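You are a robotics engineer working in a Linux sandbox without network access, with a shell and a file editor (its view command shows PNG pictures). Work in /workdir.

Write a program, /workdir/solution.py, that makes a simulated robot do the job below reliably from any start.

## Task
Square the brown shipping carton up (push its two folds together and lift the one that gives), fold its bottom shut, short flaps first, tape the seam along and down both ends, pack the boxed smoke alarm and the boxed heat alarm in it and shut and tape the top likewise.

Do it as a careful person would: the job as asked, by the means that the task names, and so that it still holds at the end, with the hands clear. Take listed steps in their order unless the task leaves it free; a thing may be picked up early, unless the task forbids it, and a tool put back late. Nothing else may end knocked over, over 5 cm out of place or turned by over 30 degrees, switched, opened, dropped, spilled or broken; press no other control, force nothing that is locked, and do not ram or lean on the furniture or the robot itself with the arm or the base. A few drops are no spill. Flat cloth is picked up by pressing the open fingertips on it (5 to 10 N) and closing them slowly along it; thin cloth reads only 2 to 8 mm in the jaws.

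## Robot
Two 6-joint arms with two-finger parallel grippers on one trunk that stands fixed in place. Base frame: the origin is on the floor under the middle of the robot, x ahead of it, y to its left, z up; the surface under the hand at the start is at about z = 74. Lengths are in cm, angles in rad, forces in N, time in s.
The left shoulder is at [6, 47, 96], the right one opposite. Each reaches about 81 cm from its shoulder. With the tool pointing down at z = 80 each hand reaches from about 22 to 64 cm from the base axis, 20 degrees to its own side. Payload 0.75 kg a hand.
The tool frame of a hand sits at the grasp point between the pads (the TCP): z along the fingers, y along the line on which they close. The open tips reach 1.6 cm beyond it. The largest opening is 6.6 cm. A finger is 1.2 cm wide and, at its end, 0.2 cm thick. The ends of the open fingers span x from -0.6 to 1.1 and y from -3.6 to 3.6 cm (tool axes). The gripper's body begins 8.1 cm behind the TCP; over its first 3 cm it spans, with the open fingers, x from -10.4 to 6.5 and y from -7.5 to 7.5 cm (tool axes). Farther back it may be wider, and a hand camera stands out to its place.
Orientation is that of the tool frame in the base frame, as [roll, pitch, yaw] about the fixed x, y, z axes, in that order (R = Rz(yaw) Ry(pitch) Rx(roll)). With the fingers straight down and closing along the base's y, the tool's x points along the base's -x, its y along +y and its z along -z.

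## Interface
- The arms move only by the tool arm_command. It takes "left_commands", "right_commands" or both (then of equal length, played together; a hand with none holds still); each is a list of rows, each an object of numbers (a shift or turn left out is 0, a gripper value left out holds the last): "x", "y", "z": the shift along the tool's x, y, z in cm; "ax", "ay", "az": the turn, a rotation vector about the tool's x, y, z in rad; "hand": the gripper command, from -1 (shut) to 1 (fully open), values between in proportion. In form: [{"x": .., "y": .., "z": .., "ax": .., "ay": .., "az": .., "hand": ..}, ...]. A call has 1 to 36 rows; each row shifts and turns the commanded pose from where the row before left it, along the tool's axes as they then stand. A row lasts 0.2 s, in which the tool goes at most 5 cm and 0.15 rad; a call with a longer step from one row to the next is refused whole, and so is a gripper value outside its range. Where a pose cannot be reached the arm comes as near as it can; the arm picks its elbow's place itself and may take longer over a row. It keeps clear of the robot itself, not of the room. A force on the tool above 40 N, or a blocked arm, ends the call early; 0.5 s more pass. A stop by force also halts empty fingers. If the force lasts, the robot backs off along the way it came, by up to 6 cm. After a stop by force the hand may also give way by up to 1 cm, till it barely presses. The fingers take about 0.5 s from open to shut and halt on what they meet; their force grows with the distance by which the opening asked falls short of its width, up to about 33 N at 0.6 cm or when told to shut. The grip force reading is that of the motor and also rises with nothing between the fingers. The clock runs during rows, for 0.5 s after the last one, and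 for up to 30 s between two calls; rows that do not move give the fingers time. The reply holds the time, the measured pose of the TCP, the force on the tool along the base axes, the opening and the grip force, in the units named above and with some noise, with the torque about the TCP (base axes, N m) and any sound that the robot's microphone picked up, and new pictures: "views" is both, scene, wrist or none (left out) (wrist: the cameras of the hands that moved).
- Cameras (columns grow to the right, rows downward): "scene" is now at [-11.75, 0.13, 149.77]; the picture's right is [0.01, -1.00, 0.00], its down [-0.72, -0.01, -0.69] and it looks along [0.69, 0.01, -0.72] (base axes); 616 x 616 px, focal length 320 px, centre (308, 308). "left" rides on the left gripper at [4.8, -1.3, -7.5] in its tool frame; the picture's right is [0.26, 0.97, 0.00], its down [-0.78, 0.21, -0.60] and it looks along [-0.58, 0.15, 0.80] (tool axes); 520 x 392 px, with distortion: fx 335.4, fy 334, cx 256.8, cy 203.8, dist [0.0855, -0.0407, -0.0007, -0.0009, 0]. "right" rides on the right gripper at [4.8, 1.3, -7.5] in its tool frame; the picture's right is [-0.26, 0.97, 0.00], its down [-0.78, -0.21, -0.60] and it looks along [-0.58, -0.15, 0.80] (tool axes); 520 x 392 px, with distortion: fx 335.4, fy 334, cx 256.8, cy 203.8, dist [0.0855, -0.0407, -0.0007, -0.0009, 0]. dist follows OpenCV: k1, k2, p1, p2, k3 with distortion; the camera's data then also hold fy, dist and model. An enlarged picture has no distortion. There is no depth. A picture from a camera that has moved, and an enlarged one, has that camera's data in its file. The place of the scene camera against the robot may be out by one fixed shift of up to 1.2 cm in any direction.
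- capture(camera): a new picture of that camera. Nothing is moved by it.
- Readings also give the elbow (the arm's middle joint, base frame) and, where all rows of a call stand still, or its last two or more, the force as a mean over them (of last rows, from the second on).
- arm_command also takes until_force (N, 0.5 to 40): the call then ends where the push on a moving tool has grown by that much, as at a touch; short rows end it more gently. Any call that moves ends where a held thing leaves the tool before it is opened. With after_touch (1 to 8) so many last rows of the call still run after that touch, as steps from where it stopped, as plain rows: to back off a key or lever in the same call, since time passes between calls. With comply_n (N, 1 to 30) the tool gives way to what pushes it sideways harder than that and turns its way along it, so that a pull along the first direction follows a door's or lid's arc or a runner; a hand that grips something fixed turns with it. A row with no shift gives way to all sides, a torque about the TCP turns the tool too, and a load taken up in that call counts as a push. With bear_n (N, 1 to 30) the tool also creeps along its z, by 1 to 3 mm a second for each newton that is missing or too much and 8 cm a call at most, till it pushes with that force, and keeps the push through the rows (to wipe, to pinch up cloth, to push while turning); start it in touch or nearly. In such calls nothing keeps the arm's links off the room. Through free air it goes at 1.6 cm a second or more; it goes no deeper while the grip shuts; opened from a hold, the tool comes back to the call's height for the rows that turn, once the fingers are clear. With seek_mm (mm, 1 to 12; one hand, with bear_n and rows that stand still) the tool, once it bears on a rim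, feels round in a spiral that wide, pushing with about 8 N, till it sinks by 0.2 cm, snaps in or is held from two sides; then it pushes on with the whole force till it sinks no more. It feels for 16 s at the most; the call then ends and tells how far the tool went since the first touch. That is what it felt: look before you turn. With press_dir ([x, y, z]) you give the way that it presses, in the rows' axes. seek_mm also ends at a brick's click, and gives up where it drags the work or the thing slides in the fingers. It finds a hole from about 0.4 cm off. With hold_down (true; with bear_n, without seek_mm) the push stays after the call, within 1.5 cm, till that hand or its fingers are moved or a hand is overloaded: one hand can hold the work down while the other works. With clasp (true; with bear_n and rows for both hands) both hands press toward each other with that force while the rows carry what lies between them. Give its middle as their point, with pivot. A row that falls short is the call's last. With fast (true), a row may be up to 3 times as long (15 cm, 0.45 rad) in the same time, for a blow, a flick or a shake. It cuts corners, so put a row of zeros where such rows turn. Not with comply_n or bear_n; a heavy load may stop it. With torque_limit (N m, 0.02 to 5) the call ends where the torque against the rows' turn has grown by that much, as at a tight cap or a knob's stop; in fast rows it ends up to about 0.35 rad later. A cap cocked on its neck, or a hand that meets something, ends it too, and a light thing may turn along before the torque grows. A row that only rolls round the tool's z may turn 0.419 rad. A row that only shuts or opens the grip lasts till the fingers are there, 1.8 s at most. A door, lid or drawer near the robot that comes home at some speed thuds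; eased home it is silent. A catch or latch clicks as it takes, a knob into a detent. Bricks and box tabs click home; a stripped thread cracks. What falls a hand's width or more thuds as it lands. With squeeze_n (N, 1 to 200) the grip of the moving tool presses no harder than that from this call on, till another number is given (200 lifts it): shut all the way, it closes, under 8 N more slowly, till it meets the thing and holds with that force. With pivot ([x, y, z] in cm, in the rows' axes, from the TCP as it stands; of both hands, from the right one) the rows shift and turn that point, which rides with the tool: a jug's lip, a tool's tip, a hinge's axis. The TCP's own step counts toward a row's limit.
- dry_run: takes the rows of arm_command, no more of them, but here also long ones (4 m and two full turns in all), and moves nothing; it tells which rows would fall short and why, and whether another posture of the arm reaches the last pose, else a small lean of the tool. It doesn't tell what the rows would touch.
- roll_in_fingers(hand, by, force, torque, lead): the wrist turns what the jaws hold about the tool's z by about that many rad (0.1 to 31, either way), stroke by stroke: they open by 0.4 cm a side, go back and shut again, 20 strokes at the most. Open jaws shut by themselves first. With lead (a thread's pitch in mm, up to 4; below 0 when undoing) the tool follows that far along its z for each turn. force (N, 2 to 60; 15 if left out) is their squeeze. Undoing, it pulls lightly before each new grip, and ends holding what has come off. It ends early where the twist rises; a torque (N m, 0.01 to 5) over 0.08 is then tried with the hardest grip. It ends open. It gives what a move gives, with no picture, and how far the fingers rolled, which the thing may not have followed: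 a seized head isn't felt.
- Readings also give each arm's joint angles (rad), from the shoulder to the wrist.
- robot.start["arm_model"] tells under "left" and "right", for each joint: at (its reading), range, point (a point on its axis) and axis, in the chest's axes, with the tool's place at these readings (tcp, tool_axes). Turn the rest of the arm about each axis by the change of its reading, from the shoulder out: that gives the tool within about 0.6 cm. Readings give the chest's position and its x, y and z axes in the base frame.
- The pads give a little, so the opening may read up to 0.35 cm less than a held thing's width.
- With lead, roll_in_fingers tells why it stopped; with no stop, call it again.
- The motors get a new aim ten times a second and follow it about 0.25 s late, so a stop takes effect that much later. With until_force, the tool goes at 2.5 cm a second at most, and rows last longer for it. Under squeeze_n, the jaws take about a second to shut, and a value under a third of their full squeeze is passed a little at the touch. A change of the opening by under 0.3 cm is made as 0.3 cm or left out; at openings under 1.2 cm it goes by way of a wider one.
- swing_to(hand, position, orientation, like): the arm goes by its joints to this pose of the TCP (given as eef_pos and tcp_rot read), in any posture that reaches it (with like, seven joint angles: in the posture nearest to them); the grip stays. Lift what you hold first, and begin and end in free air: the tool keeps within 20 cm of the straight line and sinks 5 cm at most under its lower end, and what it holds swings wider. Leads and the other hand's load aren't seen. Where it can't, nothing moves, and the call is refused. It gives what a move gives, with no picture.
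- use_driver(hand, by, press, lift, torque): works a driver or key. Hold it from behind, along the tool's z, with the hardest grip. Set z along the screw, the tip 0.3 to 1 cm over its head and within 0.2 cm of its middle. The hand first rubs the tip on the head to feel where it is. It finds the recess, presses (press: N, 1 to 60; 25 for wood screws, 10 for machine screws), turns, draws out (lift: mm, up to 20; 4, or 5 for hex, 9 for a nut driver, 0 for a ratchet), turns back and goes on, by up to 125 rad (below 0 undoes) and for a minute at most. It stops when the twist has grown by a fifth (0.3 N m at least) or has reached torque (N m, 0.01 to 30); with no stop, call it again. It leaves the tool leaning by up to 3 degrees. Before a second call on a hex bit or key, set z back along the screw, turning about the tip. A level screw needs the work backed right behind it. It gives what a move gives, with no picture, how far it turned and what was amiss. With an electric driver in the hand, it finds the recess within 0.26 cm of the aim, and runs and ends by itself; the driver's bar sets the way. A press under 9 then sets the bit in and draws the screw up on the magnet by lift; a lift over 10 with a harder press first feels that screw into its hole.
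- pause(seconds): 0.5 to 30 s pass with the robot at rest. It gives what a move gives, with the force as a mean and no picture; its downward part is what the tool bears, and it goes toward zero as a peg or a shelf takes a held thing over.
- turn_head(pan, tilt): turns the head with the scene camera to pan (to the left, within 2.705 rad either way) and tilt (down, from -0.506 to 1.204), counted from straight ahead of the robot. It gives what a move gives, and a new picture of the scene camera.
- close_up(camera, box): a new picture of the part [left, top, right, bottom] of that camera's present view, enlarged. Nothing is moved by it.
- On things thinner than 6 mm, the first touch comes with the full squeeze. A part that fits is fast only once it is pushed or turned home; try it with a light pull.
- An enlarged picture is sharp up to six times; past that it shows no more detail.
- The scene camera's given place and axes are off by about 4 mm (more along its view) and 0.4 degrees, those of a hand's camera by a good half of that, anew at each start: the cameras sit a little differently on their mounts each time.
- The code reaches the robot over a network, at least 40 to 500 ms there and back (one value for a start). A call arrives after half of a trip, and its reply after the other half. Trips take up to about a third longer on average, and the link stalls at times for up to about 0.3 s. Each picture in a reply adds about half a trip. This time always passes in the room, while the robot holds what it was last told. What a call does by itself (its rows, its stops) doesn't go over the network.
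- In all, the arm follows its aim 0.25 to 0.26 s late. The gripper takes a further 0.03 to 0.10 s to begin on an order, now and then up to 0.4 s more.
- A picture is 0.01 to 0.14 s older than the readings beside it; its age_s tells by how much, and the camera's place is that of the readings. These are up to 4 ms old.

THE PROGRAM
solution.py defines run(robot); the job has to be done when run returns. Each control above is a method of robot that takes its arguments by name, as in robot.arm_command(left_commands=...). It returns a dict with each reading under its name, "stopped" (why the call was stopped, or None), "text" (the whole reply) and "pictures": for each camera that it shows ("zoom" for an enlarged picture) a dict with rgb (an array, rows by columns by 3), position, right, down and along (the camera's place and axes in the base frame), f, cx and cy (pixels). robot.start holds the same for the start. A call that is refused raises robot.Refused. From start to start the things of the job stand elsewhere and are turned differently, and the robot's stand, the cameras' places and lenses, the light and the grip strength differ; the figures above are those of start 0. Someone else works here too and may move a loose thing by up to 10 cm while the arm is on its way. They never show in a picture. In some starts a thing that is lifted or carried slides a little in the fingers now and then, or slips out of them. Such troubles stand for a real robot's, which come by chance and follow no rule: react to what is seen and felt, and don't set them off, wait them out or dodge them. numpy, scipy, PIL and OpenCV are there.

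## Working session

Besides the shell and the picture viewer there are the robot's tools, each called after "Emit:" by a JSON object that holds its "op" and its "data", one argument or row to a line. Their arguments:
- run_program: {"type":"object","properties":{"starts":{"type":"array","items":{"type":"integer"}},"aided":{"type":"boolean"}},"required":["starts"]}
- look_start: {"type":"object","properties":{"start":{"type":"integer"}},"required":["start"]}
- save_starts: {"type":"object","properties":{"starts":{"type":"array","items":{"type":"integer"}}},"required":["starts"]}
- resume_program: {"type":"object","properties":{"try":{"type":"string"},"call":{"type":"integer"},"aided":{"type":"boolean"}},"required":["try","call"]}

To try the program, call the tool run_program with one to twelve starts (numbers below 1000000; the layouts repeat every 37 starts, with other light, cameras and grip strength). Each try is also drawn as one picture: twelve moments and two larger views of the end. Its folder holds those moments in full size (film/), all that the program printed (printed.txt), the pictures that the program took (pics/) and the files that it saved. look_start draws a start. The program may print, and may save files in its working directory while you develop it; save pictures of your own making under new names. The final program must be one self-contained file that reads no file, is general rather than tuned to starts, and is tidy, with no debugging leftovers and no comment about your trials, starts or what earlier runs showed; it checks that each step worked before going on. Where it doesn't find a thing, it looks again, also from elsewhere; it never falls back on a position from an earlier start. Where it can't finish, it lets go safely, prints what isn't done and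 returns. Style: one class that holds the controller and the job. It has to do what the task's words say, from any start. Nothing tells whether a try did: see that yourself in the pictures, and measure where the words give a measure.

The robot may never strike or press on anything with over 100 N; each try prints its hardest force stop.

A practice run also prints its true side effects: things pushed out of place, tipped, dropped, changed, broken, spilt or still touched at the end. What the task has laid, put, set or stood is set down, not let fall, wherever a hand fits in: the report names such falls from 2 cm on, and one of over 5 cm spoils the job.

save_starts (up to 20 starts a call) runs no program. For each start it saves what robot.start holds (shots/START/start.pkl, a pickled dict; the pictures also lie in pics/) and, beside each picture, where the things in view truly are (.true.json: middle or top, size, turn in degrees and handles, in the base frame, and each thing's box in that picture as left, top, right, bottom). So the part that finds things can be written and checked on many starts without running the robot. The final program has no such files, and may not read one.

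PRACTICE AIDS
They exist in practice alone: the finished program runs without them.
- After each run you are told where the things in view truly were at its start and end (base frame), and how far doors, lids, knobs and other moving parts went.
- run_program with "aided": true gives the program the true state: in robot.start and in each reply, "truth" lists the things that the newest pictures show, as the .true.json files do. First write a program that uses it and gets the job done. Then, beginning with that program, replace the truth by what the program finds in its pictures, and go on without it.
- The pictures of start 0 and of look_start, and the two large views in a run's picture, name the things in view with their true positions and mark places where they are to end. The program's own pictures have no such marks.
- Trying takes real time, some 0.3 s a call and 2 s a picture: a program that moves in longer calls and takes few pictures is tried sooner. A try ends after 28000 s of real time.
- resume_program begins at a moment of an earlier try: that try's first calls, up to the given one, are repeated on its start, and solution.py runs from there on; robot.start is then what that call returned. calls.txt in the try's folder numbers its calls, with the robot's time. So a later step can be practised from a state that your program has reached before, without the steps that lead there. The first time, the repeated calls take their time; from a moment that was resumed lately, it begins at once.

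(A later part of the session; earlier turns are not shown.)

```bash
cd /workdir && sed -n 1,360p src/e_job.py
```

```text
    # ------------------------------------------------------------------------ the boxes

    @staticmethod
    def on_box(place, grasp, height=0.0, jaw=0.0, weight=BOX_WEIGHT):
        """The aim for a grasp, which is given in the box's frame, with the box that high over the place."""
        return Aim(place.at(*grasp.pos) + height * UP, place.rot @ grasp.rot, jaw, np.r_[weight * UP, 0, 0, 0])

    def plan_parking(self, box, others, slot):
        """The hand, the grasp and the place in the slot with which a box is moved most easily."""
        outline, best = hand_outline(OPEN), None
        for hand, yaw, lean, tilt in product(SIDE, (0, 180), range(-50, 51, 10), (0, -8, 8)):
            grasp = Aim(vec(0, 0, BOX[2] - 1.8), rz(yaw) @ rx(tilt) @ ry(lean) @ DOWN)
            aim = self.on_box(box, grasp)
            taking = joint_margin(hand, [aim, aim.shifted(12 * UP)])
            if taking < 0.1:
                continue
            points = aim.pos + outline @ aim.rot.T
            room = min([clearance(points, other, BOX) for other in others] + [points[:, 2].min() - TABLE])
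            beyond = points[points[:, 2] < TABLE + 28, 0].max() - max(box.origin[0] + 4, 54)
            for place in (Place(slot, 90), Place(slot, -90)):
                margin = min(taking, joint_margin(hand, [self.on_box(place, grasp, h) for h in (0, 7)]))
                cost = (abs(lean) + 4 * abs(tilt) + 4 * max(beyond, 0) + 40 * max(1.5 - room, 0)
                        + 100 * max(0.4 - margin, 0))
                if margin > 0.1 and (best is None or cost < best[0]):
                    best = cost, hand, grasp, place
        if best is None:
            raise Trouble("a box is out of reach")
        return best[1:]

    def take_box(self, name, box, hand, grasp):
        aim = self.on_box(box, grasp, 0, OPEN, 0)
        self.astray.add(name)
        self.travel(**{hand: aim.shifted(9 * UP)})
        self.move(**{hand: aim.shifted(6 * UP)})
        self.settle(hand)
        self.confirm(name)
        self.move(1.0, **{hand: aim})
        self.grip(hand, BOX[1] - 0.2, lambda: self.carry_box(hand, grasp, box, 14))

    def carry_box(self, hand, grasp, place, height):
        self.travel(**{hand: self.on_box(place, grasp, height)})
        self.set_down(hand, grasp, place)

    def set_down(self, hand, grasp, place):
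        self.move(1.0, **{hand: self.on_box(place, grasp, 1.0)})
        self.settle(hand)
        self.move(0.5, **{hand: self.on_box(place, grasp, -0.3, weight=0)})
        self.release(hand)
        self.move(2.0, **{hand: self.on_box(place, grasp, 7, OPEN, 0)})
        self.astray.clear()

    def tip_up(self, name, box):
        """Clasps a fallen box by its sides, near its top, and turns it upright."""
        def clasping(stage, gap=0.0, push=0.0):
            angle, rise = stage
            centre = box.at(0, 0, rise + BOX[2] / 2 * sin(angle) + BOX[1] / 2 * cos(angle))
            body = box.rot @ rx(angle)
            aims = {}
            for hand, side in SIDE.items():
                rot = body @ rx(-15) @ rz(-90 * facing) @ leaning(hand, TIP_LEAN)
                point = centre + body @ vec(facing * side * (BOX[0] / 2 + gap), 3.2, 1)
                aims[hand] = Aim.touching(point, rot, UPPER_CORNER, 2.4, -facing * side * push * body[:, 0] + 0.1 * push * UP)
            return aims

        facing = np.sign(sin(box.yaw))
        self.clasp(name, clasping, [(0, 0)] + [(angle, 1.2) for angle in range(0, 91, 6)] + [(90, -0.3)], 9)

    def pick_up_fallen(self):
        """Stands a box up again that has fallen over, first sliding it to where both hands get at its sides."""
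        for name, _ in product(list(self.astray), range(6)):
            box = self.find_fallen(name)
            if box is None:
                return self.astray.clear()
            on_deck = box.origin[2] > DECK - 1
            spot = vec(np.clip(box.origin[0], -4, 10), 0, DECK) if on_deck else vec(33, np.clip(box.origin[1], -5, 15), TABLE)
            swing = -wrap(box.yaw - 90, 180)
            goal = Place(spot, box.yaw + np.clip(swing, -50, 50))
            if box.distance(goal) < 5 and abs(swing) < 20:
                self.tip_up(name, box)
            else:
                hand = "right" if on_deck or box.origin[1] < 0 else "left"
                toward = (box.origin + spot) / 2 - SHOULDER[hand]
                azimuth = np.degrees(np.arctan2(toward[1], toward[0])) + 90 * SIDE[hand] - (box.yaw + goal.yaw) / 2
                self.drag(name, box, goal, {hand: ((0, 0, BOX[1]), rz(azimuth) @ leaning(hand, 30))}, 2.5)
        if self.astray:
            raise Trouble("a box that fell over could not be stood up")

    def park_boxes(self):
        """Stands both boxes on the deck, out of the way of the work on the carton."""
        slots = [vec(-2, 0, DECK), vec(9, 0, DECK)]
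        self.pick_up_fallen()
        for _ in range(4):
            boxes = {name: self.find_box(name) for name in BOXES}
            waiting = sorted((box.origin[0], name) for name, box in boxes.items() if box.origin[2] < DECK - 1)
            if not waiting:
                return
            name = waiting[0][1]
            box = boxes.pop(name)
            slot = max(slots, key=lambda slot: min(np.linalg.norm(slot - other.origin) for other in boxes.values()))
            hand, grasp, place = self.plan_parking(box, boxes.values(), slot)
            self.take_box(name, box, hand, grasp)
            self.move(2.0, **{hand: self.on_box(box, grasp, 12)})
            self.carry_box(hand, grasp, place, 3)
            self.go_home(hand)
        raise Trouble("the boxes could not be set aside")

    def is_packed(self, name):
        """Whether the colour of a box's top shows inside the open carton."""
        self.centre("top")
        tops = self.carton.level(TABLE + 2 * BOARD + BOX[2])
        view = self.look(tops.origin, 18)
        spots = tops.origin + cuboid(range(-8, 9), range(-11, 12), [0]) @ tops.rot.T
        self.note("packed", name, np.sum(view.sample(view.evidence[BOXES[name]], spots) > 0.5))
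        return np.sum(view.sample(view.evidence[BOXES[name]], spots) > 0.5) > 8

    def pack_box(self, name, along, grasp):
        """Stands a box in the carton, that far along the seam from its middle."""
        if self.is_packed(name):
            return self.astray.clear()
        self.pick_up_fallen()
        box = self.find_box(name)
        box = Place(box.origin, wrap(box.yaw - 90, 180) + 90)
        entry, place = (Place(self.carton.at(0, y, 0), self.carton.yaw + 90).level(TABLE + 2 * BOARD)
                        for y in (min(0.7 * along, 0), along))
        self.take_box(name, box, "right", grasp)
        self.move(2.0, right=self.on_box(box, grasp, 14))
        self.travel(right=self.on_box(entry, grasp, 22.7))
        self.confirm("carton")
        self.move(1.5, right=[self.on_box(entry, grasp, 14), self.on_box(place, grasp, 12)])
        self.settle("right")
        self.note("over", self.tool_point("right", np.zeros(3)))
        self.set_down("right", grasp, place)
        self.move(right=self.on_box(entry, grasp, 18, OPEN, 0))
        self.go_home("right")
        if not self.is_packed(name):
            raise Trouble(f"the {name} is not in the carton")

    def pack(self):
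        self.persist(self.spread_long_flaps)
        first, second = sorted(BOXES, key=lambda name: -self.find_box(name).origin[0])
        self.persist(self.pack_box, first, 5.7, Aim(vec(0, 0, BOX[2] - 1.5), rz(-90) @ leaning("right", 20)))
        self.persist(self.pack_box, second, -5.7, Aim(vec(1.7, 0, BOX[2] - 1.5), rz(-90) @ leaning("right", 0)))

    # ------------------------------------------------------------------------ squaring up

    def drag_flat(self, flat, angle, goal):
        """Slides the flat carton with both hands, which turns it too, or else with the one that reaches it."""
        def reaches(hand, spot, rot):
            aim = Aim.touching(flat.at(*spot), flat.rot @ rot, LOWER_CORNER)
            return joint_margin(hand, [aim, aim.shifted(14 * UP)]) > 0.1

        contacts = {hand: ((-2, 11 * side - 1, 1.3), leaning(hand, 30)) for hand, side in SIDE.items()}
        if not all(reaches(hand, *contacts[hand]) for hand in SIDE):
            contacts = {hand: ((-2, -1, 1.3), rot) for hand, (spot, rot) in contacts.items() if reaches(hand, spot, rot)}
        if not contacts:
            raise Trouble("the flat carton is out of reach")
        self.drag("carton", flat, goal, contacts, 2.5 + WIDTH * sin(angle))

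    def lay_out(self):
        """Brings the carton, unless it is well open, to where both hands get at its folds."""
        goal = Place(vec(38, max(-12, self.find_gun().origin[1] + 37.5), TABLE), 0)
        for _ in range(7):
            tube, angle = self.find_tube()
            if angle > 35 or tube.distance(goal) < 2 + angle / 4 and abs(tube.yaw) < 5 + angle / 4:
                return tube, angle
            self.drag_flat(tube, angle, goal)
        raise Trouble("the flat carton could not be laid out")

    @staticmethod
    def at_fold(hand, fold, across, height, force=(0, 0, 0), lean=27):
        """Shut fingertips that far from the left fold and over the table."""
        return Aim.touching(fold.at(0, -across, height), fold.rot @ leaning(hand, lean), UPPER_CORNER, 0,
                            fold.rot @ vec(*force))

    def flank(self, tube):
        """Stands the fingertips on the table beside both folds; gives the place of the left ones."""
        def both(height):
            return {"left": self.at_fold("left", fold, -0.8, height), "right": self.at_fold("right", fold, FLAT + 2, height)}

        fold = Place(tube.at(0, FLAT / 2, 0), tube.yaw)
        self.travel(**both(16))
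        self.move(2.0, **both(1.3))
        self.settle(*SIDE)
        self.confirm("carton")
        self.touch_down(*SIDE)
        return Place(fold.at(0, fold.local(self.tool_point("left", UPPER_CORNER))[1], 0), fold.yaw)

    def break_open(self, fold, rise):
        """Pushes the folds together and lifts the right one; the tip meets it `rise` over the table."""
        def both(press, right):
            return {"left": self.at_fold("left", fold, 0, stop, press), "right": self.at_fold("right", fold, *right)}

        def tip(hand):
            return fold.local(self.tool_point(hand, UPPER_CORNER))[2]

        def swung(angle, radius, push=0):
            return both((0, -push / 2, -5), (LENGTH + radius * cos(angle), level + BOARD + radius * sin(angle),
                                             (0, push, 0), min(45, 20 + 0.7 * angle)))

        stop, level = tip("left"), tip("right") - 1.2 * sin(27)
        height = level + rise
        for _ in range(4):
            self.move(0.6, right=[self.at_fold("right", fold, FLAT + gap, height) for gap in (3.2, 1.4)])
            error = tip("right") - level - rise
            self.note("q approach", error)
            if abs(error) < 0.08:
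                break
            height -= 0.8 * error
        self.move(0.6, right=self.at_fold("right", fold, FLAT, height, (0, 2, 0)))
        self.move(**both((0, -10, -6), (FLAT - 0.5, height, (0, 18, 0))))
        self.note("q pushed", stop, level, tip("left"), tip("right"))
        self.move(0.4, right=self.at_fold("right", fold, FLAT - 0.6, level + 3.2, (0, 18, 0)))
        self.move_both([swung(20, 17, 8), swung(35, 16.5), swung(50, 16.3), swung(60, 16.3)], 1.0)
        self.note("swung", fold.local(self.tool_point("right", UPPER_CORNER)))
        self.move(1.5, right=[self.at_fold("right", fold, LENGTH + r * cos(a), r * sin(a), lean=45)
                              for a, r in ((48, 17.5), (35, 17.5), (22, 17.8), (14, 19), (18, 22))])

    @staticmethod
    def astride(fold, angle, jaw=2.6, back=0.0, push=0.0, press=0.0):
        """The right jaws astride the corner that was the right fold, with the walls at that angle."""
        lean = min(45, 90 - angle / 2)
        outward = vec(sin(angle), -cos(angle))
        along, closing = vec(-sin(lean), -cos(lean)), vec(-cos(lean), sin(lean))
        corner = vec(LENGTH, BOARD) + WIDTH * vec(cos(angle), sin(angle))
        face = corner + BOARD * outward
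        if lean < 90 - angle:
            normal, offset = closing, closing @ face + jaw / 2
        else:
            normal, offset = outward, outward @ (face + closing * jaw / 2)
        tips = np.linalg.solve([vec(0, 1), normal], [corner[1] + BOARD - closing[1] * jaw / 2, offset])
        across, height = tips - back * along
        return Aim.touching(fold.at(0, -across, height), fold.rot @ rx(lean) @ DOWN, TIP, jaw,
                            fold.rot @ vec(0, push, -press))

    def bend_square(self, fold, angle):
        """Swings the walls well past upright, so that they spring back to it.

        Up to upright the left hand keeps the carton from sliding, then the right one by pressing on it.
        """
        def swung(angles):
            return [self.astride(fold, a, push=np.interp(a, [angle, angle + 15, 50, 90], [0, 7, 7, 4])) for a in angles]

        self.travel(right=self.astride(fold, angle, back=9))
        self.move(1.0, right=self.astride(fold, angle))
        self.move(1.5, right=swung(np.linspace(angle, 60, 8)[1:]))
        self.note("bend 60", self.miss("right"), fold.local(self.tool_point("left", UPPER_CORNER)))
        self.move(left=self.at_fold("left", fold, 0, 0.9, (0, 0, -5), 49))
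        self.move(1.0, right=swung(range(65, 86, 5)))
        self.note("bend 85", self.miss("right"), fold.local(self.tool_point("left", UPPER_CORNER)))
        fold = Place(fold.at(0, fold.local(self.tool_point("left", UPPER_CORNER))[1], 0), fold.yaw)
        self.move(0.7, right=[self.astride(fold, 90, push=4)] + [self.astride(fold, 92, jaw, push=4) for jaw in (3.4, 4.2, 5)])
        self.note("bend open", self.miss("right"), fold.local(self.tool_point("left", UPPER_CORNER)))
        self.move(right=self.astride(fold, 92, 5, push=4, press=14))
        self.note("bend pressed", self.miss("right"), fold.local(self.tool_point("left", UPPER_CORNER)))
        self.move(left=[self.at_fold("left", fold, *point, lean=49) for point in ((-0.3, 1), (-4, 3), (-9, 25))])
        self.go_home("left")
        self.note("bend alone", self.miss("right"))
        self.move(1.5, right=[self.astride(fold, a, 5, press=np.interp(a, [95, 120], [14, 4])) for a in range(97, 138, 5)])
        self.note("bent", self.miss("right"))
        self.reply = self.robot.pause(seconds=3)
        self.move(1.5, right=[self.astride(fold, a, 5, press=2) for a in range(132, 86, -5)])
        self.lift(8, "right")
        self.go_home("right")

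    def square_up(self):
        tube, angle = self.lay_out()
        if angle < 75:
            fold = self.flank(tube)
            if angle < AJAR:
                self.break_open(fold, next(self.rises))
            self.lift(12, "right")
            tube, angle = self.find_tube((tube, angle + 8))
            if angle < AJAR:
                raise Trouble("the carton did not open")
            self.bend_square(Place(tube.at(0, FLAT / 2, 0), tube.yaw), max(angle, 10))
            tube, angle = self.find_tube((tube, 88))
        if abs(angle - 90) > 15:
            raise Trouble("the carton did not stay square")

    # ------------------------------------------------------------------------ turning the carton

    def tumble(self, start, first, end):
        """Clasps the end walls at `start` and stands the carton at the work place with that end up.

        On the way the hands, and with them the carton, pitch about the seam's line from the angle `first`.
        """
        def clasping(stage, gap=0.0, push=0.0):
            place, pitch = stage
            return {hand: Aim.touching(place.at(0, side * (END + gap), 0), place.rot @ ry(pitch) @ leaning(hand, 75, 180),
                                       UPPER_CORNER, jaw, place.rot @ vec(0, -side * push, 0.04 * push))
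                    for hand, side in SIDE.items()}

        height, last, jaw = CLASPS[end]
        aloft = WORK.level(TABLE + 19.5 if first != last else height + 3)
        way = [(start, first), (start.raised(3), first)]
        way += [(aloft, pitch) for pitch in np.linspace(first, last, 1 + abs(last - first) // 5)]
        self.clasp("carton", clasping, way + [(WORK.level(height + rise), last) for rise in (1, -0.3)], 12)
        self.carton = WORK

    def stand_up(self):
        """Stands the lying tube on end, its bottom flaps up."""
        tube, angle = self.find_tube()
        self.tumble(Place(tube.at(0, WIDTH / 2 * (1 - cos(angle)), FLANK), tube.yaw), -90, "bottom")

    def turn_over(self):
        self.slide(WORK, "bottom")
        self.tumble(self.carton.raised(-8.7), 90, "top")

    def centre(self, end):
        """Sees to it that the open carton stands at the work place."""
        height, pitch, _ = CLASPS[end]
        for _ in range(3):
            self.find_carton(end, is_open=True)
            if self.carton.distance(WORK) < 3 and abs(self.carton.yaw) < 9:
                return
            self.tumble(self.carton.level(height), pitch, end)
        raise Trouble("the carton could not be put in place")

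    @staticmethod
    def at_corners(place, gap=0.0, push=0.0):
        """Each hand's open fingertips either side of one of two opposite corners."""
        twist, aims = 24, {}
        for hand, side in SIDE.items():
            middle = side * vec(FLANK + gap - OPEN / 2 * cos(twist), END + gap - OPEN / 2 * sin(twist), 0)
            aims[hand] = Aim.touching(place.at(*middle) - 2.2 * UP, place.rot @ rz(-twist) @ leaning(hand, 26),
                                      UPPER_CORNER, OPEN, -push * place.rot @ unit(middle * vec(0.5, 1, 0)))
        return aims

    def slide(self, goal, end):
        """Slides and turns the carton on the table."""
        goal = goal.level(HINGES[end])
        for leeway in (1, 1, 1.3, 1.6, 2, 2):
            self.find_carton(end)
            start = self.carton
            if start.distance(goal) < 1.5 * leeway and abs(start.yaw - goal.yaw) < 4.5 * leeway:
                return
            self.travel(**self.at_corners(start.raised(4), 2))
            self.move(2.0, **self.at_corners(start, 1.5))
            self.confirm("carton")
            shares = np.linspace(0, 1, 2 + int(abs(goal.yaw - start.yaw) / 5))
            self.move(1.0, **self.at_corners(start))
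            self.move_both([self.at_corners(start.toward(goal, share), 0, 3) for share in shares], 1.2)
            self.note("slide moved", *[goal.local(self.tool_point(hand, UPPER_CORNER)) for hand in SIDE])
            self.move_both([self.at_corners(goal), self.at_corners(goal, 1.5)], 1.0)
            self.carton = goal
            self.move(**self.at_corners(self.carton.raised(4), 2))
            self.go_home(*SIDE)
        raise Trouble("the carton could not be turned on the table")

    # ------------------------------------------------------------------------ folding

    @staticmethod
    def on_flap(hinge, angle, radius, off=0.0):
        """Distance from the carton's middle and height of a point on a flap's outer face."""
        off += BOARD / 2
        return hinge - radius * sin(angle) + off * cos(angle), radius * cos(angle) + off * sin(angle)

    def fold_short_flaps(self, limit):
        """Creases both and leaves the open right jaws on them, a finger on each; gives their way out."""
```

```bash
cd /workdir && sed -n 360,700p src/e_job.py
```

```text
        """Creases both and leaves the open right jaws on them, a finger on each; gives their way out."""
        carton, lane, hinge = self.carton, 4.5, LENGTH / 2 + BOARD / 2

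        def right(angle, radius, tip, lean, push=0.0, off=0.0):
            along, height = self.on_flap(hinge, angle, radius, off)
            return Aim.touching(carton.at(lane, -along, height), carton.rot @ rx(lean) @ DOWN, tip, OPEN,
                                carton.rot @ vec(0, push * cos(angle), -push * sin(angle)))

        def by_tip(angle, push=0.0, off=0.0):
            return right(angle, 6.5, vec(0, -3.4, 1.6), np.interp(angle, [0, 100], [42, 20]), push, off + 0.1)

        def by_rim(angle, push=0.0):
            return right(angle, FLAP, vec(0, -4.55, -1.0), np.interp(angle, [50, 95], [40, 22]), push)

        def pair(angle, off=0.0):
            push = 0 if off else np.interp(angle, [0, 15], [0, 3])
            left = self.on_flap(hinge, angle, np.interp(angle, [0, 90], [6.3, 4.8]), off + 0.7 * cos(angle) ** 2)
            return {"left": Aim.touching(carton.at(lane, *left), carton.rot @ leaning("left", 45), vec(0.4, 0, 1.6), 0,
                                         carton.rot @ vec(0, -push * cos(angle), -push * sin(angle))),
                    "right": by_tip(angle, push, off)}

        self.travel(**{hand: aim.shifted(8 * UP) for hand, aim in pair(0, 4).items()})
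        self.move(**pair(0, 4))
        self.settle(*SIDE)
        self.confirm("carton")
        self.move_both([pair(angle) for angle in np.linspace(0, 95, 16)], 1.5)
        self.note("short")
        self.move(1.5, right=[by_tip(angle) for angle in (80, 65, 50)] + [by_tip(50, off=3), by_rim(50).shifted(2 * UP)])
        self.settle("right")
        self.note("released")
        self.move(1.0, right=[by_rim(angle, np.interp(angle, [50, 90, 97], [0, 2.5, 5])) for angle in np.linspace(50, limit, 7)])
        self.move(left=[Aim.touching(carton.at(*point), carton.rot @ leaning("left", 45), TIP)
                        for point in ((lane, 11, 4), (lane, 16, 12))])
        self.note("wedge", carton.local(self.tool_point("right", vec(0, 3.4, 1.6))))
        return [by_rim(limit).shifted(carton.rot @ vec(0, *shift)) for shift in ((0, 1.5), (0, 4), (-5, 13))]

    def on_long_flap(self, hand, angle, radius, along, off):
        """A point on the near flap for the left hand, or on the far one for the right, toward the hand's end."""
        across, height = self.on_flap(FLANK - BOARD / 2, angle, radius, off)
        return self.carton.at(-SIDE[hand] * across, SIDE[hand] * along, BOARD + height)

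    def pinching(self, hand, grasp, angle, jaw=0.0, back=0.0):
        """A grasp of a long flap is given by how far along the seam it is, and by the hand's lean and roll."""
        along, lean, roll = grasp
        rot = self.carton.rot @ leaning(hand, lean, roll, SIDE[hand] * angle)
        return Aim(self.on_long_flap(hand, angle, 7.3, along, -BOARD / 2) - back * rot[:, 2], rot, jaw)

    def crease(self, grasp, angles, *hands):
        """Takes long flaps between the pads at the first angle and bends them through the others."""
        def at(*args):
            return {hand: self.pinching(hand, grasp, *args) for hand in hands}

        self.travel(**{hand: aim.shifted(5 * UP) for hand, aim in at(angles[0], 6, 7).items()})
        self.move(**at(angles[0], 6, 5))
        self.settle(*hands)
        if len(hands) == 2:
            self.confirm("carton")
        self.move(1.5, **at(angles[0], 6))
        self.play({hand: [aim] * 3 for hand, aim in at(angles[0]).items()})
        self.note("pinched", [self.opening(hand) for hand in hands])
        if not all(0.12 < self.opening(hand) < 0.6 for hand in hands):
            raise Trouble("a long flap was missed")
        self.move_both([at(angle) for angle in angles], 1.2)

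    def spread_long_flaps(self):
        """Bends them outward, so that they stand in the way of neither a box nor the short flaps."""
        grasp = 7, 30, 0
        self.centre("top")
        self.crease(grasp, (0, -7, -15, -22, -15, -9), *SIDE)
        self.play({hand: [self.pinching(hand, grasp, -9, 3)] * 3 for hand in SIDE})
        self.move(2.0, **{hand: self.pinching(hand, grasp, -9, 3, 6) for hand in SIDE})
        self.go_home(*SIDE)
        self.note("spread")

    def fold_long_flap(self, hand, withdrawal=None):
        """Folds the hand's flap and leaves the hand on it.

        A flap that is merely pushed takes the light carton along. So it is bent between the pads,
        and then pressed down by the outer finger while the inner one stands before its rim.
        """
        carton, side = self.carton, SIDE[hand]
        grasp = 10.3, 64, 90 - 90 * side

        def pressing(angle, forward_lean, jaw, push):
            rot = carton.rot @ leaning(hand, *grasp[1:], side * forward_lean)
            return Aim.touching(self.on_long_flap(hand, angle, 6.1, 9.1, 0), rot,
                                TIP + side * vec(0.6, -jaw / 2, 0), jaw, -push * UP)

        self.crease(grasp, range(-5, 61, 5), hand)
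        self.note("long creased")
        self.move(1.0, **{hand: [pressing(61, 56, 1.3, 2), pressing(63, 40, 2.4, 3), pressing(66, 20, 3.8, 4),
                                 pressing(74, 0, 4.4, 4)]})
        self.note("long", carton.local(self.tool_point(hand, TIP)))
        if withdrawal:
            self.move(1.5, right=withdrawal)
        self.move(0.7, **{hand: [pressing(82, -6, 4.4, 6), pressing(90, -10, 4.4, 8)]})
        self.move(0.4, **{hand: [pressing(90, -10, jaw, 8) for jaw in (3.4, 2.4, 1.3)]})
        self.note("long shut", carton.local(self.tool_point(hand, TIP)))
        if self.miss(hand)[2] > 1.2:
            raise Trouble("a long flap did not go down")

    def fold_shut(self, end):
        """Leaves the long flaps ajar, as they spring back, with the short ones under them."""
        self.centre(end)
        self.fold_long_flap("left", self.fold_short_flaps(102 if end == "bottom" else 97))
        self.fold_long_flap("right")
        self.lift(12, *SIDE)
        self.go_home(*SIDE)
        bend = self.find_carton(end)
        self.note("folded", bend)
        if bend < 30:
            raise Trouble("the flaps did not stay folded")

    # ------------------------------------------------------------------------ taping

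    @staticmethod
    def gun_aim(place, height=0.0, jaw=0.0, weight=GUN_WEIGHT):
        """The right hand on the handle of the gun, which is that high over the place."""
        return Aim.touching(place.at(*GUN_MIDDLE) + height * UP, place.rot @ GUN_GRASP.rot,
                            (GUN_MIDDLE - GUN_GRASP.pos) @ GUN_GRASP.rot, jaw, weight * UP)

    def within_reach(self, gun):
        """The gun turned about its handle by as little as keeps the forearm's joint off its limit."""
        handle = gun.at(*GUN_GRASP.pos)
        for twist in (0, 6, 12, 18, -6, -12, -18):
            place = Place(handle + rz(twist) @ (gun.origin - handle), gun.yaw + twist)
            if joint_margin("right", [self.gun_aim(place, height) for height in (0, 7, 30)]) > 0.12:
                return place
        raise Trouble("the tape gun is out of reach")

    def take_gun(self, gun):
        place = self.within_reach(gun)
        hover, grasp = (self.gun_aim(place, height, 5.5, 0) for height in (7, 0))
        self.travel(right=hover.shifted(14 * UP))
        self.move(right=hover)
        self.settle("right")
        self.confirm("tape gun")
        self.move(1.0, right=grasp)
        self.settle("right")
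        self.grip("right", HANDLE, self.return_gun)
        self.gun_grasp = GUN_GRASP
        self.move(1.0, right=self.gun_aim(place, 6))
        self.move(right=self.gun_aim(place, 30))

    def return_gun(self):
        place = self.within_reach(self.gun_home)
        self.travel(right=self.gun_aim(place, 30))
        self.move(right=self.gun_aim(place, 3))
        self.settle("right")
        self.move(0.5, right=self.gun_aim(place, 0.6 + self.gun_grasp.pos[2] - GUN_GRASP.pos[2]))
        self.touch_down("right")
        self.release("right", 5.5)
        self.move(2.0, right=self.aim["right"].shifted(20 * UP))
        self.go_home("right")

    @property
    def roller(self):
        return (GUN_ROLLER - self.gun_grasp.pos) @ self.gun_grasp.rot

    def rolling(self, along, height, tilt, force=(0, 0), frame=None):
        """The gun upright, tilted forward by `tilt`, its roller at that point of the seam's plane."""
        frame = frame or self.carton
        gun = frame.rot @ rx(-tilt) @ -np.eye(3)[::-1]
        push = frame.rot @ vec(0, *force)
        give = GUN_GIVE * (push @ gun[:, 1]) * gun[:, 1]
        aim = Aim.touching(frame.at(0, along, height) + give, gun @ self.gun_grasp.rot, self.roller, 0, push)
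        weight = np.r_[GUN_WEIGHT * UP, np.cross(gun @ (GUN_MIDDLE - self.gun_grasp.pos), GUN_WEIGHT * UP) / 100]
        return aim._replace(wrench=aim.wrench + weight)

    def measure_gun(self):
        """Holds the gun upright and edge on to the camera, and sees how it sits in the fingers."""
        self.gun_grasp = GUN_GRASP._replace(rot=ry(-GUN_SAG) @ GUN_GRASP.rot)
        self.travel(right=self.rolling(0, 0, 0, frame=Place(vec(38, -40, TABLE + 14), 51)))
        view = self.look(self.aim["right"].pos - 4 * UP, 21)
        self.gun_grasp, share = view.fit_grasp(gun_shape, self.measured("right"), self.gun_grasp)
        self.note("gun held", self.gun_grasp.pos, np.degrees(rotvec(self.gun_grasp.rot @ GUN_GRASP.rot.T)), share)
        sag = np.degrees(np.linalg.norm(rotvec(self.gun_grasp.rot @ GUN_GRASP.rot.T)))
        if share < 0.25 or sag > 13 or np.linalg.norm(self.gun_grasp.pos - GUN_GRASP.pos) > 1.6:
            raise Trouble("the tape gun has slid in the fingers")

    def roll(self, *legs, speed=0.8, limit=2.8):
        """Rolls through the legs; gives how far the roller ends from the last one (along, height)."""
        self.move(speed, right=[self.rolling(*leg) for leg in legs])
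        aim = self.aim["right"]
        miss = (self.tool_point("right", self.roller) - aim.pos - aim.rot @ self.roller) @ self.carton.rot
        self.note("roll", np.round(legs[-1][:3], 1), miss)
        if np.linalg.norm(miss) > limit:
            raise Trouble("the roller left its track")
        return miss[1:]

    def hold_from_side(self):
        def aim(x, y, z, push=0):
            return Aim.touching(self.carton.at(x, y, z), self.carton.rot @ rz(120) @ leaning("right", 40),
                                LOWER_CORNER, 0, -push * UP)

        self.lift(3, "left")
        self.move(left=self.aim["left"].shifted(self.carton.rot @ vec(0, 8, 6)))
        self.travel(left=aim(7, 9, 9))
        self.move(1.5, left=[aim(6, 4, 3), aim(6, 4, 0.6), aim(6, 4, 0.6, 12)])

    def roll_up(self):
        """Sticks the tape low on the first end wall and rolls up over its edge; gives the roller's place there."""
        wall, press = -END - ROLLER, (8, 0)
        start = self.rolling(wall - 3, 3, 0)
        self.travel(right=start.shifted(vec(-3, -10, 0)))
        self.move(2.0, right=[start, self.rolling(wall - 2, TAIL, -5)])
        self.settle("right")
        self.heard.clear()
        wall += self.roll((wall, TAIL, -5), (wall, TAIL, -5, press))[0]
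        wall += self.roll((wall, TAIL, -5, press), (wall, -1.5, -5, press))[0]
        for height in np.arange(0, 3.7, 0.4):
            if self.roll((wall, height, -5, press), limit=7)[0] > 2:
                break
        if self.heard[-2:] != ["rip", "rip"]:
            raise Trouble("the tape did not stick to the first end wall")
        self.heard.clear()
        top = ROLLER + 1.5 * BOARD
        top += self.roll((wall + 3.2, height, -5), (wall + 3.2, top, -5, (0, -8)))[1]
        return wall + END + ROLLER, top

    def roll_over(self, edge, top):
        """Rolls on until the roller drops over the far edge; gives its place on the wall below."""
        for beyond in (-1.5, *np.arange(-0.7, 3, 0.5)):
            ahead, above = self.roll((edge + beyond, top, np.interp(beyond, [-1.5, -0.7], [50, 56]), (0, -8)), limit=4.5)
            if above < -1.1:
                self.note("far edge")
                return edge + beyond + ahead - 0.75
        raise Trouble("the roller did not get to the end of the seam")

    def roll_down(self, wall, top):
        """Rolls down the far wall, and tilts the gun back until its blade cuts."""
        press, low = (-8, 0), top - ROLLER - 1.5 * BOARD + TAIL
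        wall += self.roll((wall, top - 1.6, 62, (-4, -3)), (wall, top - 2.5, 65, press))[0]
        if "snap" in self.heard:
            raise Trouble("the tape broke")
        self.heard.clear()
        miss = self.roll((wall, low, 65, press))
        if "rip" not in self.heard:
            raise Trouble("the tape did not stick to the far end wall")
        wall, low = vec(wall, low) + miss * vec(1, -1)
        self.heard.clear()
        for tilt in (56, *range(48, 20, -4)):
            self.roll((wall, low, tilt, (-5, 0)), limit=4)
            if "snap" in self.heard:
                break
        self.roll((wall + 1, low, tilt), (wall + 3, low, tilt), (wall + 3, 6, 30), speed=1.5)

    def lay_tape(self):
        self.measure_gun()
        middle, top = self.roll_up()
        top += self.roll((middle - 3, top, -5, (1, -8)))[1]
        self.note("on top")
        self.hold_from_side()
        top += self.roll((middle + 5, top, 17, (1, -8)), (middle + 9, top, 35, (1, -8)))[1]
        self.roll_down(self.roll_over(middle + END, top), top)

    def hold_shut(self):
        """Presses both long flaps down with the open left fingertips, near the end of the seam."""
        def aim(height, push=0.0):
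            return Aim.touching(self.carton.at(0, 7.5, 0.6 + height), self.carton.rot @ leaning("left", 35),
                                LOWER_CORNER, OPEN, -push * UP)

        self.travel(left=aim(12))
        self.move(left=aim(7.5))
        self.confirm("carton")
        self.move(1.2, left=[aim(5), aim(2.5, 5), aim(0, 9), aim(0, 12)])
        self.note("held shut", self.carton.local(self.tool_point("left", LOWER_CORNER)))

    def tape(self, end):
        if end not in self.taped:
            self.slide(TAPING, end)
            self.hold_shut()
            self.find_carton(end)
            self.take_gun(self.find_gun())
            self.lay_tape()
            self.taped.add(end)
            self.lift(5, "left")
            self.go_home("left")
            self.move(right=self.rolling(0, 8, 30))
            self.return_gun()
        if not self.shows_tape(end):
            self.taped.remove(end)
            raise Trouble("the tape has a gap")
        self.tidy_gun()

    def tidy_gun(self):
        """Makes sure that the gun lies as it did at first."""
        for tries_left in (2, 1, 0):
            gun = self.find_gun()
            if gun.distance(self.gun_home) < 3.5 and abs(wrap(gun.yaw - self.gun_home.yaw)) < 22:
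                return
            if tries_left:
                self.take_gun(gun)
                self.return_gun()
        raise Trouble("the tape gun is not back in its place")

    def shows_tape(self, end):
        """Whether tape shows all along the seam and down the end wall that faces the camera."""
        self.find_carton(end)
        view = self.look(self.carton.origin, 18)
        strip = [(y, 1.5 * BOARD) for y in range(-11, 12)] + [(END, z) for z in (-1.5, -3, -4.5)]
        seen = [view.sample(view.evidence["tape"], np.array([self.carton.at(x, y, z) for x in (-1, 0, 1)])).mean()
                for y, z in strip]
        self.note("taped", np.round(seen, 1).min())
        return min(seen) > 0

    # ------------------------------------------------------------------------ the job

    def get_ready(self):
        for hand in SIDE:
            self.swing(hand, self.reading(hand).shifted(UP))
        self.go_home(*SIDE)
        self.calibrate()
        self.gun_home = self.find_gun()

    def steps(self):
        return [("getting ready", self.get_ready),
                ("setting the boxes aside", lambda: self.persist(self.park_boxes, tries=6)),
                ("squaring the carton up", lambda: self.persist(self.square_up, tries=8)),
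                ("standing the carton bottom up", lambda: self.persist(self.stand_up)),
                ("folding the bottom shut", lambda: self.persist(self.fold_shut, "bottom")),
                ("taping the bottom", lambda: self.persist(self.tape, "bottom", tries=5)),
                ("turning the carton over", lambda: self.persist(self.turn_over)),
                ("packing the alarms", self.pack),
                ("folding the top shut", lambda: self.persist(self.fold_shut, "top")),
                ("taping the top", lambda: self.persist(self.tape, "top", tries=5))]

    def run(self):
        steps = self.steps()
        for index, (_, step) in enumerate(steps):
            try:
                step()
            except (Trouble, self.robot.Refused) as trouble:
                print(f"Not done, because {trouble}: " + ", ".join(name for name, _ in steps[index:]) + ".")
                with suppress(Trouble, self.robot.Refused):
                    self.clear_hands()
                return


def run(robot):
    CartonPacker(robot).run()
```

```bash
cd /workdir && cat src/z_dev.py build.py x.py k9.py
```

```text
# ============================================================================ DEV
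import sys, base64, json, pickle, time, traceback
np.set_printoptions(precision=2, suppress=True, linewidth=170)
STATE, FIRST, LAST, NOTES, LOUD = None, 0, 99, True, False
#CONFIG


def fmt(x):
    if isinstance(x, Place): return '(%.1f %.1f %.1f|%.0f)' % (*x.origin, x.yaw)
    if isinstance(x, (float, np.floating)): return '%.2f' % x
    return str(x)


def log(*a, loud=False):
    s = ' '.join(map(fmt, a)); open('log.txt', 'a').write(s + '\n')
    if loud or LOUD: print(s)


class Counting:
    def __init__(self, robot, n):
        self._r, self.n, self.start, self.Refused, self.heard, self.T, self.pic = robot, n, robot.start, robot.Refused, [], {}, None

    def __getattr__(self, name):
        def call(**kw):
            self.n += 1
            r = getattr(self._r, name)(**kw)
            if r.get('pictures'):
                self.pic = next(iter(r['pictures'].values())); self.truth = r.get('truth') or []
                self.T = {t['name'].replace('brown shipping carton ', ''): t for t in self.truth}
            for l in r['text'].split('\n'):
                if l.startswith('heard'):
                    self.heard.append(l[7:])
                    if set(l[7:].replace(',', ' ').split()) - {'rip', 'snap'}: log('  HEARD', self.n, l[:100], loud=True)
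                elif name not in ('dry_run', 'capture', 'close_up', 'turn_head') and not l.startswith(('hardest', 'stops so', 'time', 'left_', 'right_', 'chest', 'head', 'left joints', 'right joints', 'truth')) and l.strip():
                    log('  TEXT', self.n, l[:110], loud='left the tool' not in l)
            return r
        return call


def true_place(T, name, guess):
    if name in BOXES:
        t = T['boxed ' + name]; return Place(vec(*t['centre'][:2], t['foot_top_z'][0]), guess.yaw + wrap(t['yaw'] - guess.yaw, 180))
    if name == 'tape gun':
        t = T['red tape gun']; return Place(vec(*t['centre'][:2], TABLE), t['yaw'])
    if name == 'carton' and guess.origin[2] > 75: return true_carton(T, guess)
    t = T['inside']; p = Place(vec(*t['top'][:2], TABLE), t['yaw'] + 90)
    return Place(p.at(5.7, -8.5, 0), p.yaw)


class Dev(CartonPacker):
    def save(self, tag, **more):
        cam, name = self.robot.pic, 'g%03d_%s' % (self.robot.n, tag.replace(' ', '_'))
        cv2.imwrite(name + '.png', cam['rgb'][:, :, ::-1])
        json.dump({k: (v.tolist() if hasattr(v, 'tolist') else v) for k, v in cam.items() if k != 'rgb'} | {'truth': self.robot.truth, 'corr': self.correction.tolist(), 'tint': self.table_tint.tolist(), 'read': {k: v for k, v in self.reply.items() if k.startswith(('left', 'right'))}} | more, open(name + '.json', 'w'))

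    def state(self):
        T = self.robot.T; g = lambda n, k='now': T.get(n, {}).get(k)
        try: c = fmt(true_carton(T, self.carton))
        except Exception: c = ''
        r = lambda x: '-' if x is None else '%.0f' % x
        if 'back wall' in T and 'left wall' in T and abs(g('left wall', 'centre')[2] - 88.9) > 0.5 and (g('left bottom flap') or 0) < 5: c += ' %s %s' % (np.array(g('left wall', 'centre')), np.array(g('back wall', 'centre')))
        return f"| {c} wall {r(g('left wall'))} B {' '.join(r(g(n + ' bottom flap')) for n in ('left', 'right', 'front', 'back'))} T {' '.join(r(g(n + ' top flap')) for n in ('left', 'right', 'front', 'back'))}" + self.gun_state()

    def gun_state(self):
        t = self.robot.T.get('red tape gun')
        if not t or t['centre'][2] < 82 or 'handles' not in t: return ''
        try: K = true_carton(self.robot.T, self.carton)
        except Exception: return ''
        c, h = K.local(np.array(t['centre']))[0], K.local(np.array(t['handles'][0]))[0]
        return ' gun x %.1f tilt %s' % (c + (c - h) * 1.5, t.get('tilt'))

    def note(self, tag, *a, loud=False):
        s = ''
        if tag == 'seen':
            if isinstance(a[1], Place):
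                self.save(a[0], place=[*a[1].origin, a[1].yaw])
                try:
                    t = true_place(self.robot.T, a[0], a[1]); e = (a[1].origin - t.origin)[:2]; s = 'ERR %.2f %.2f %.1f' % (*e, wrap(a[1].yaw - t.yaw))
                    if a[0] in ('carton', 'lying carton'): s += ' ' + self.state()
                except Exception: pass
        elif tag == 'tip': self.save(tag)
        elif tag == 'still': self.save(tag, place=[*a[0].origin, a[0].yaw])
        elif tag not in ('roll', 'calibrated') and not tag.startswith('q ') and (NOTES is True or any(tag.startswith(n) for n in NOTES) or tag in ('end', 'failed', 'retry')):
            self.look(self.carton.origin if self.carton else vec(38, -10, 80), 30); self.save(tag); s = self.state()
        log(self.robot.n, tag, *a, ' '.join(self.robot.heard), s, loud=loud); self.robot.heard.clear()

    def checkpoint(self, tag):
        st = {k: v for k, v in self.__dict__.items() if k not in ('robot', 'reply', 'overview', 'put_back', 'gun_rest', 'rises', 'seen')}
        plain = lambda v: ({'_t': type(v).__name__, 'v': tuple(v)} if isinstance(v, (Aim, Place)) else {k: plain(x) for k, x in v.items()} if isinstance(v, dict) else v)
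        open('cp_%03d_%s.b64' % (self.robot.n, tag.replace(' ', '_')), 'wb').write(base64.b64encode(pickle.dumps((self.robot.n, plain(st)))))
        log('==', self.robot.n, 't=%.0f' % self.reply['time'], tag)


def true_carton(T, guess):
    yaws = [np.degrees(np.arctan2(t['axis'][1], t['axis'][0])) for n, t in T.items() if 'flap' in n and n[0] in 'fb']
    yaws = yaws or [np.degrees(np.arctan2(t['axis'][1], t['axis'][0])) + 90 for n, t in T.items() if 'flap' in n]
    yaw = guess.yaw + np.mean([wrap(y + 90 - guess.yaw, 180) for y in yaws])
    walls = {n: np.array(T[n]['centre']) for n in ('left wall', 'right wall', 'back wall', 'brown shipping carton') if n in T}
    for a, b in (('left wall', 'right wall'), ('back wall', 'brown shipping carton')):
        if a in walls and b in walls: return Place((walls[a] + walls[b]) / 2, yaw)
    cs = []
    for n, w in walls.items():
        d = rz(yaw) @ (vec(0, 12.17, 0) if n[0] in 'lr' else vec(8.67, 0, 0))
        cs.append(min((w + d, w - d), key=lambda c: np.linalg.norm((c - guess.origin)[:2])))
    return Place(np.mean(cs, axis=0), yaw)


def run(robot):
    n, st = pickle.loads(base64.b64decode(STATE)) if STATE else (0, {})
    job = Dev(Counting(robot, n))
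    rich = lambda v: ({'Aim': Aim, 'Place': Place}[v['_t']](*v['v']) if '_t' in v else {k: rich(x) for k, x in v.items()}) if isinstance(v, dict) else v
    job.__dict__.update(rich(st))
    if 'gun_rest' in st: job.gun_home = job.gun_rest
    try:
        if 'custom' in globals(): return custom(job)
        for i, (name, step) in enumerate(job.steps()):
            if FIRST <= i <= LAST:
                job.checkpoint('%d %s' % (i, name)); step()
        job.checkpoint('%d end' % (LAST + 1)); job.note('end', loud=True)
    except Exception:
        log('FAILED', repr(sys.exc_info()[1])[:200], [f'{f.name}:{f.lineno}' for f in traceback.extract_tb(sys.exc_info()[2])][1:], loud=True); job.note('failed', loud=True)
import sys,glob,re
# build.py final | build.py [first last] [cp=run:call] [truth=0] [notes=a,b] [x=file]
parts=''.join(open(f).read() for f in sorted(glob.glob('src/[a-f]_*.py')))
a=sys.argv[1:]
if a==['final']:
    parts=re.sub(r'\n *self\.(note|checkpoint)\(.*','',parts)
    open('solution.py','w').write(parts.rstrip()+'\n'); sys.exit()
o=dict(x.split('=') for x in a if '=' in x); n=[int(x) for x in a if '=' not in x]
cfg=''
if n: cfg+='FIRST,LAST=%d,%d\n'%tuple(n)
if 'cp' in o:
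    r,c=o['cp'].split(':'); f=glob.glob('runs/%s*/cp_%03d_*'%(r,int(c)))[0]; print(f); cfg+='STATE=%r\n'%open(f).read()
if 'loud' in o: cfg+='LOUD=True\n'
if 'notes' in o: cfg+='NOTES=%r\n'%[x for x in o['notes'].split(',') if x]
open('solution.py','w').write(parts+open('src/z_dev.py').read().replace('#CONFIG',cfg)+(open(o['x']).read() if 'x' in o else ''))
def custom(job):
    global TIP_LEAN
    job.astray = {'smoke alarm'}
    for h in SIDE: job.restart_from(h, job.reading(h))
    for h in SIDE: job.swing(h, job.reading(h).shifted(UP))
    job.go_home(*SIDE)
    job.pick_up_fallen()
    log(job.find_box('smoke alarm'), loud=True)
import glob
exec(''.join(open(f).read() for f in sorted(glob.glob('src/[a-e]_*.py'))))
O=hand_outline(2.4)
def way(box,hand,lean,roll,p0):
    side=SIDE[hand]; facing=np.sign(sin(box.yaw)); A=[]
    for angle,gap,up in [(0,5,16),(0,3,0)]+[(a,0,0) for a in range(0,91,10)]+[(90,6,16)]:
        centre=box.at(0,0,up+BOX[2]/2*sin(angle)+BOX[1]/2*cos(angle)); body=box.rot@rx(angle)
        rot=body@rx(p0)@rz(-90*facing)@leaning(hand,lean,roll)
        A.append(Aim.touching(centre+body@vec(facing*side*(5.2+gap),3.2,.8),rot,TIP))
    return joint_margin(hand,A),min((a.pos+O@a.rot.T)[:,2].min() for a in A)-box.origin[2]
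for nm,spots in (('deck',[vec(x,y,DECK) for x in (-7,3,13) for y in (-5,5)]),('table',[vec(x,y,TABLE) for x in (29,37) for y in (-8,5,18)])):
  for yaw in (90,-90):
    for hand in SIDE:
        out=[]
        for roll in (0,90,180,-90):
            for p0 in (-30,-10):
                r=[way(Place(s,yaw+d),hand,58,roll,p0) for s in spots for d in (-20,0,20)]
                out.append('%d/%d: %.2f,%.1f'%(roll,p0,min(x[0] for x in r),min(x[1] for x in r)))
        print(nm,yaw,hand,' | '.join(out))
```

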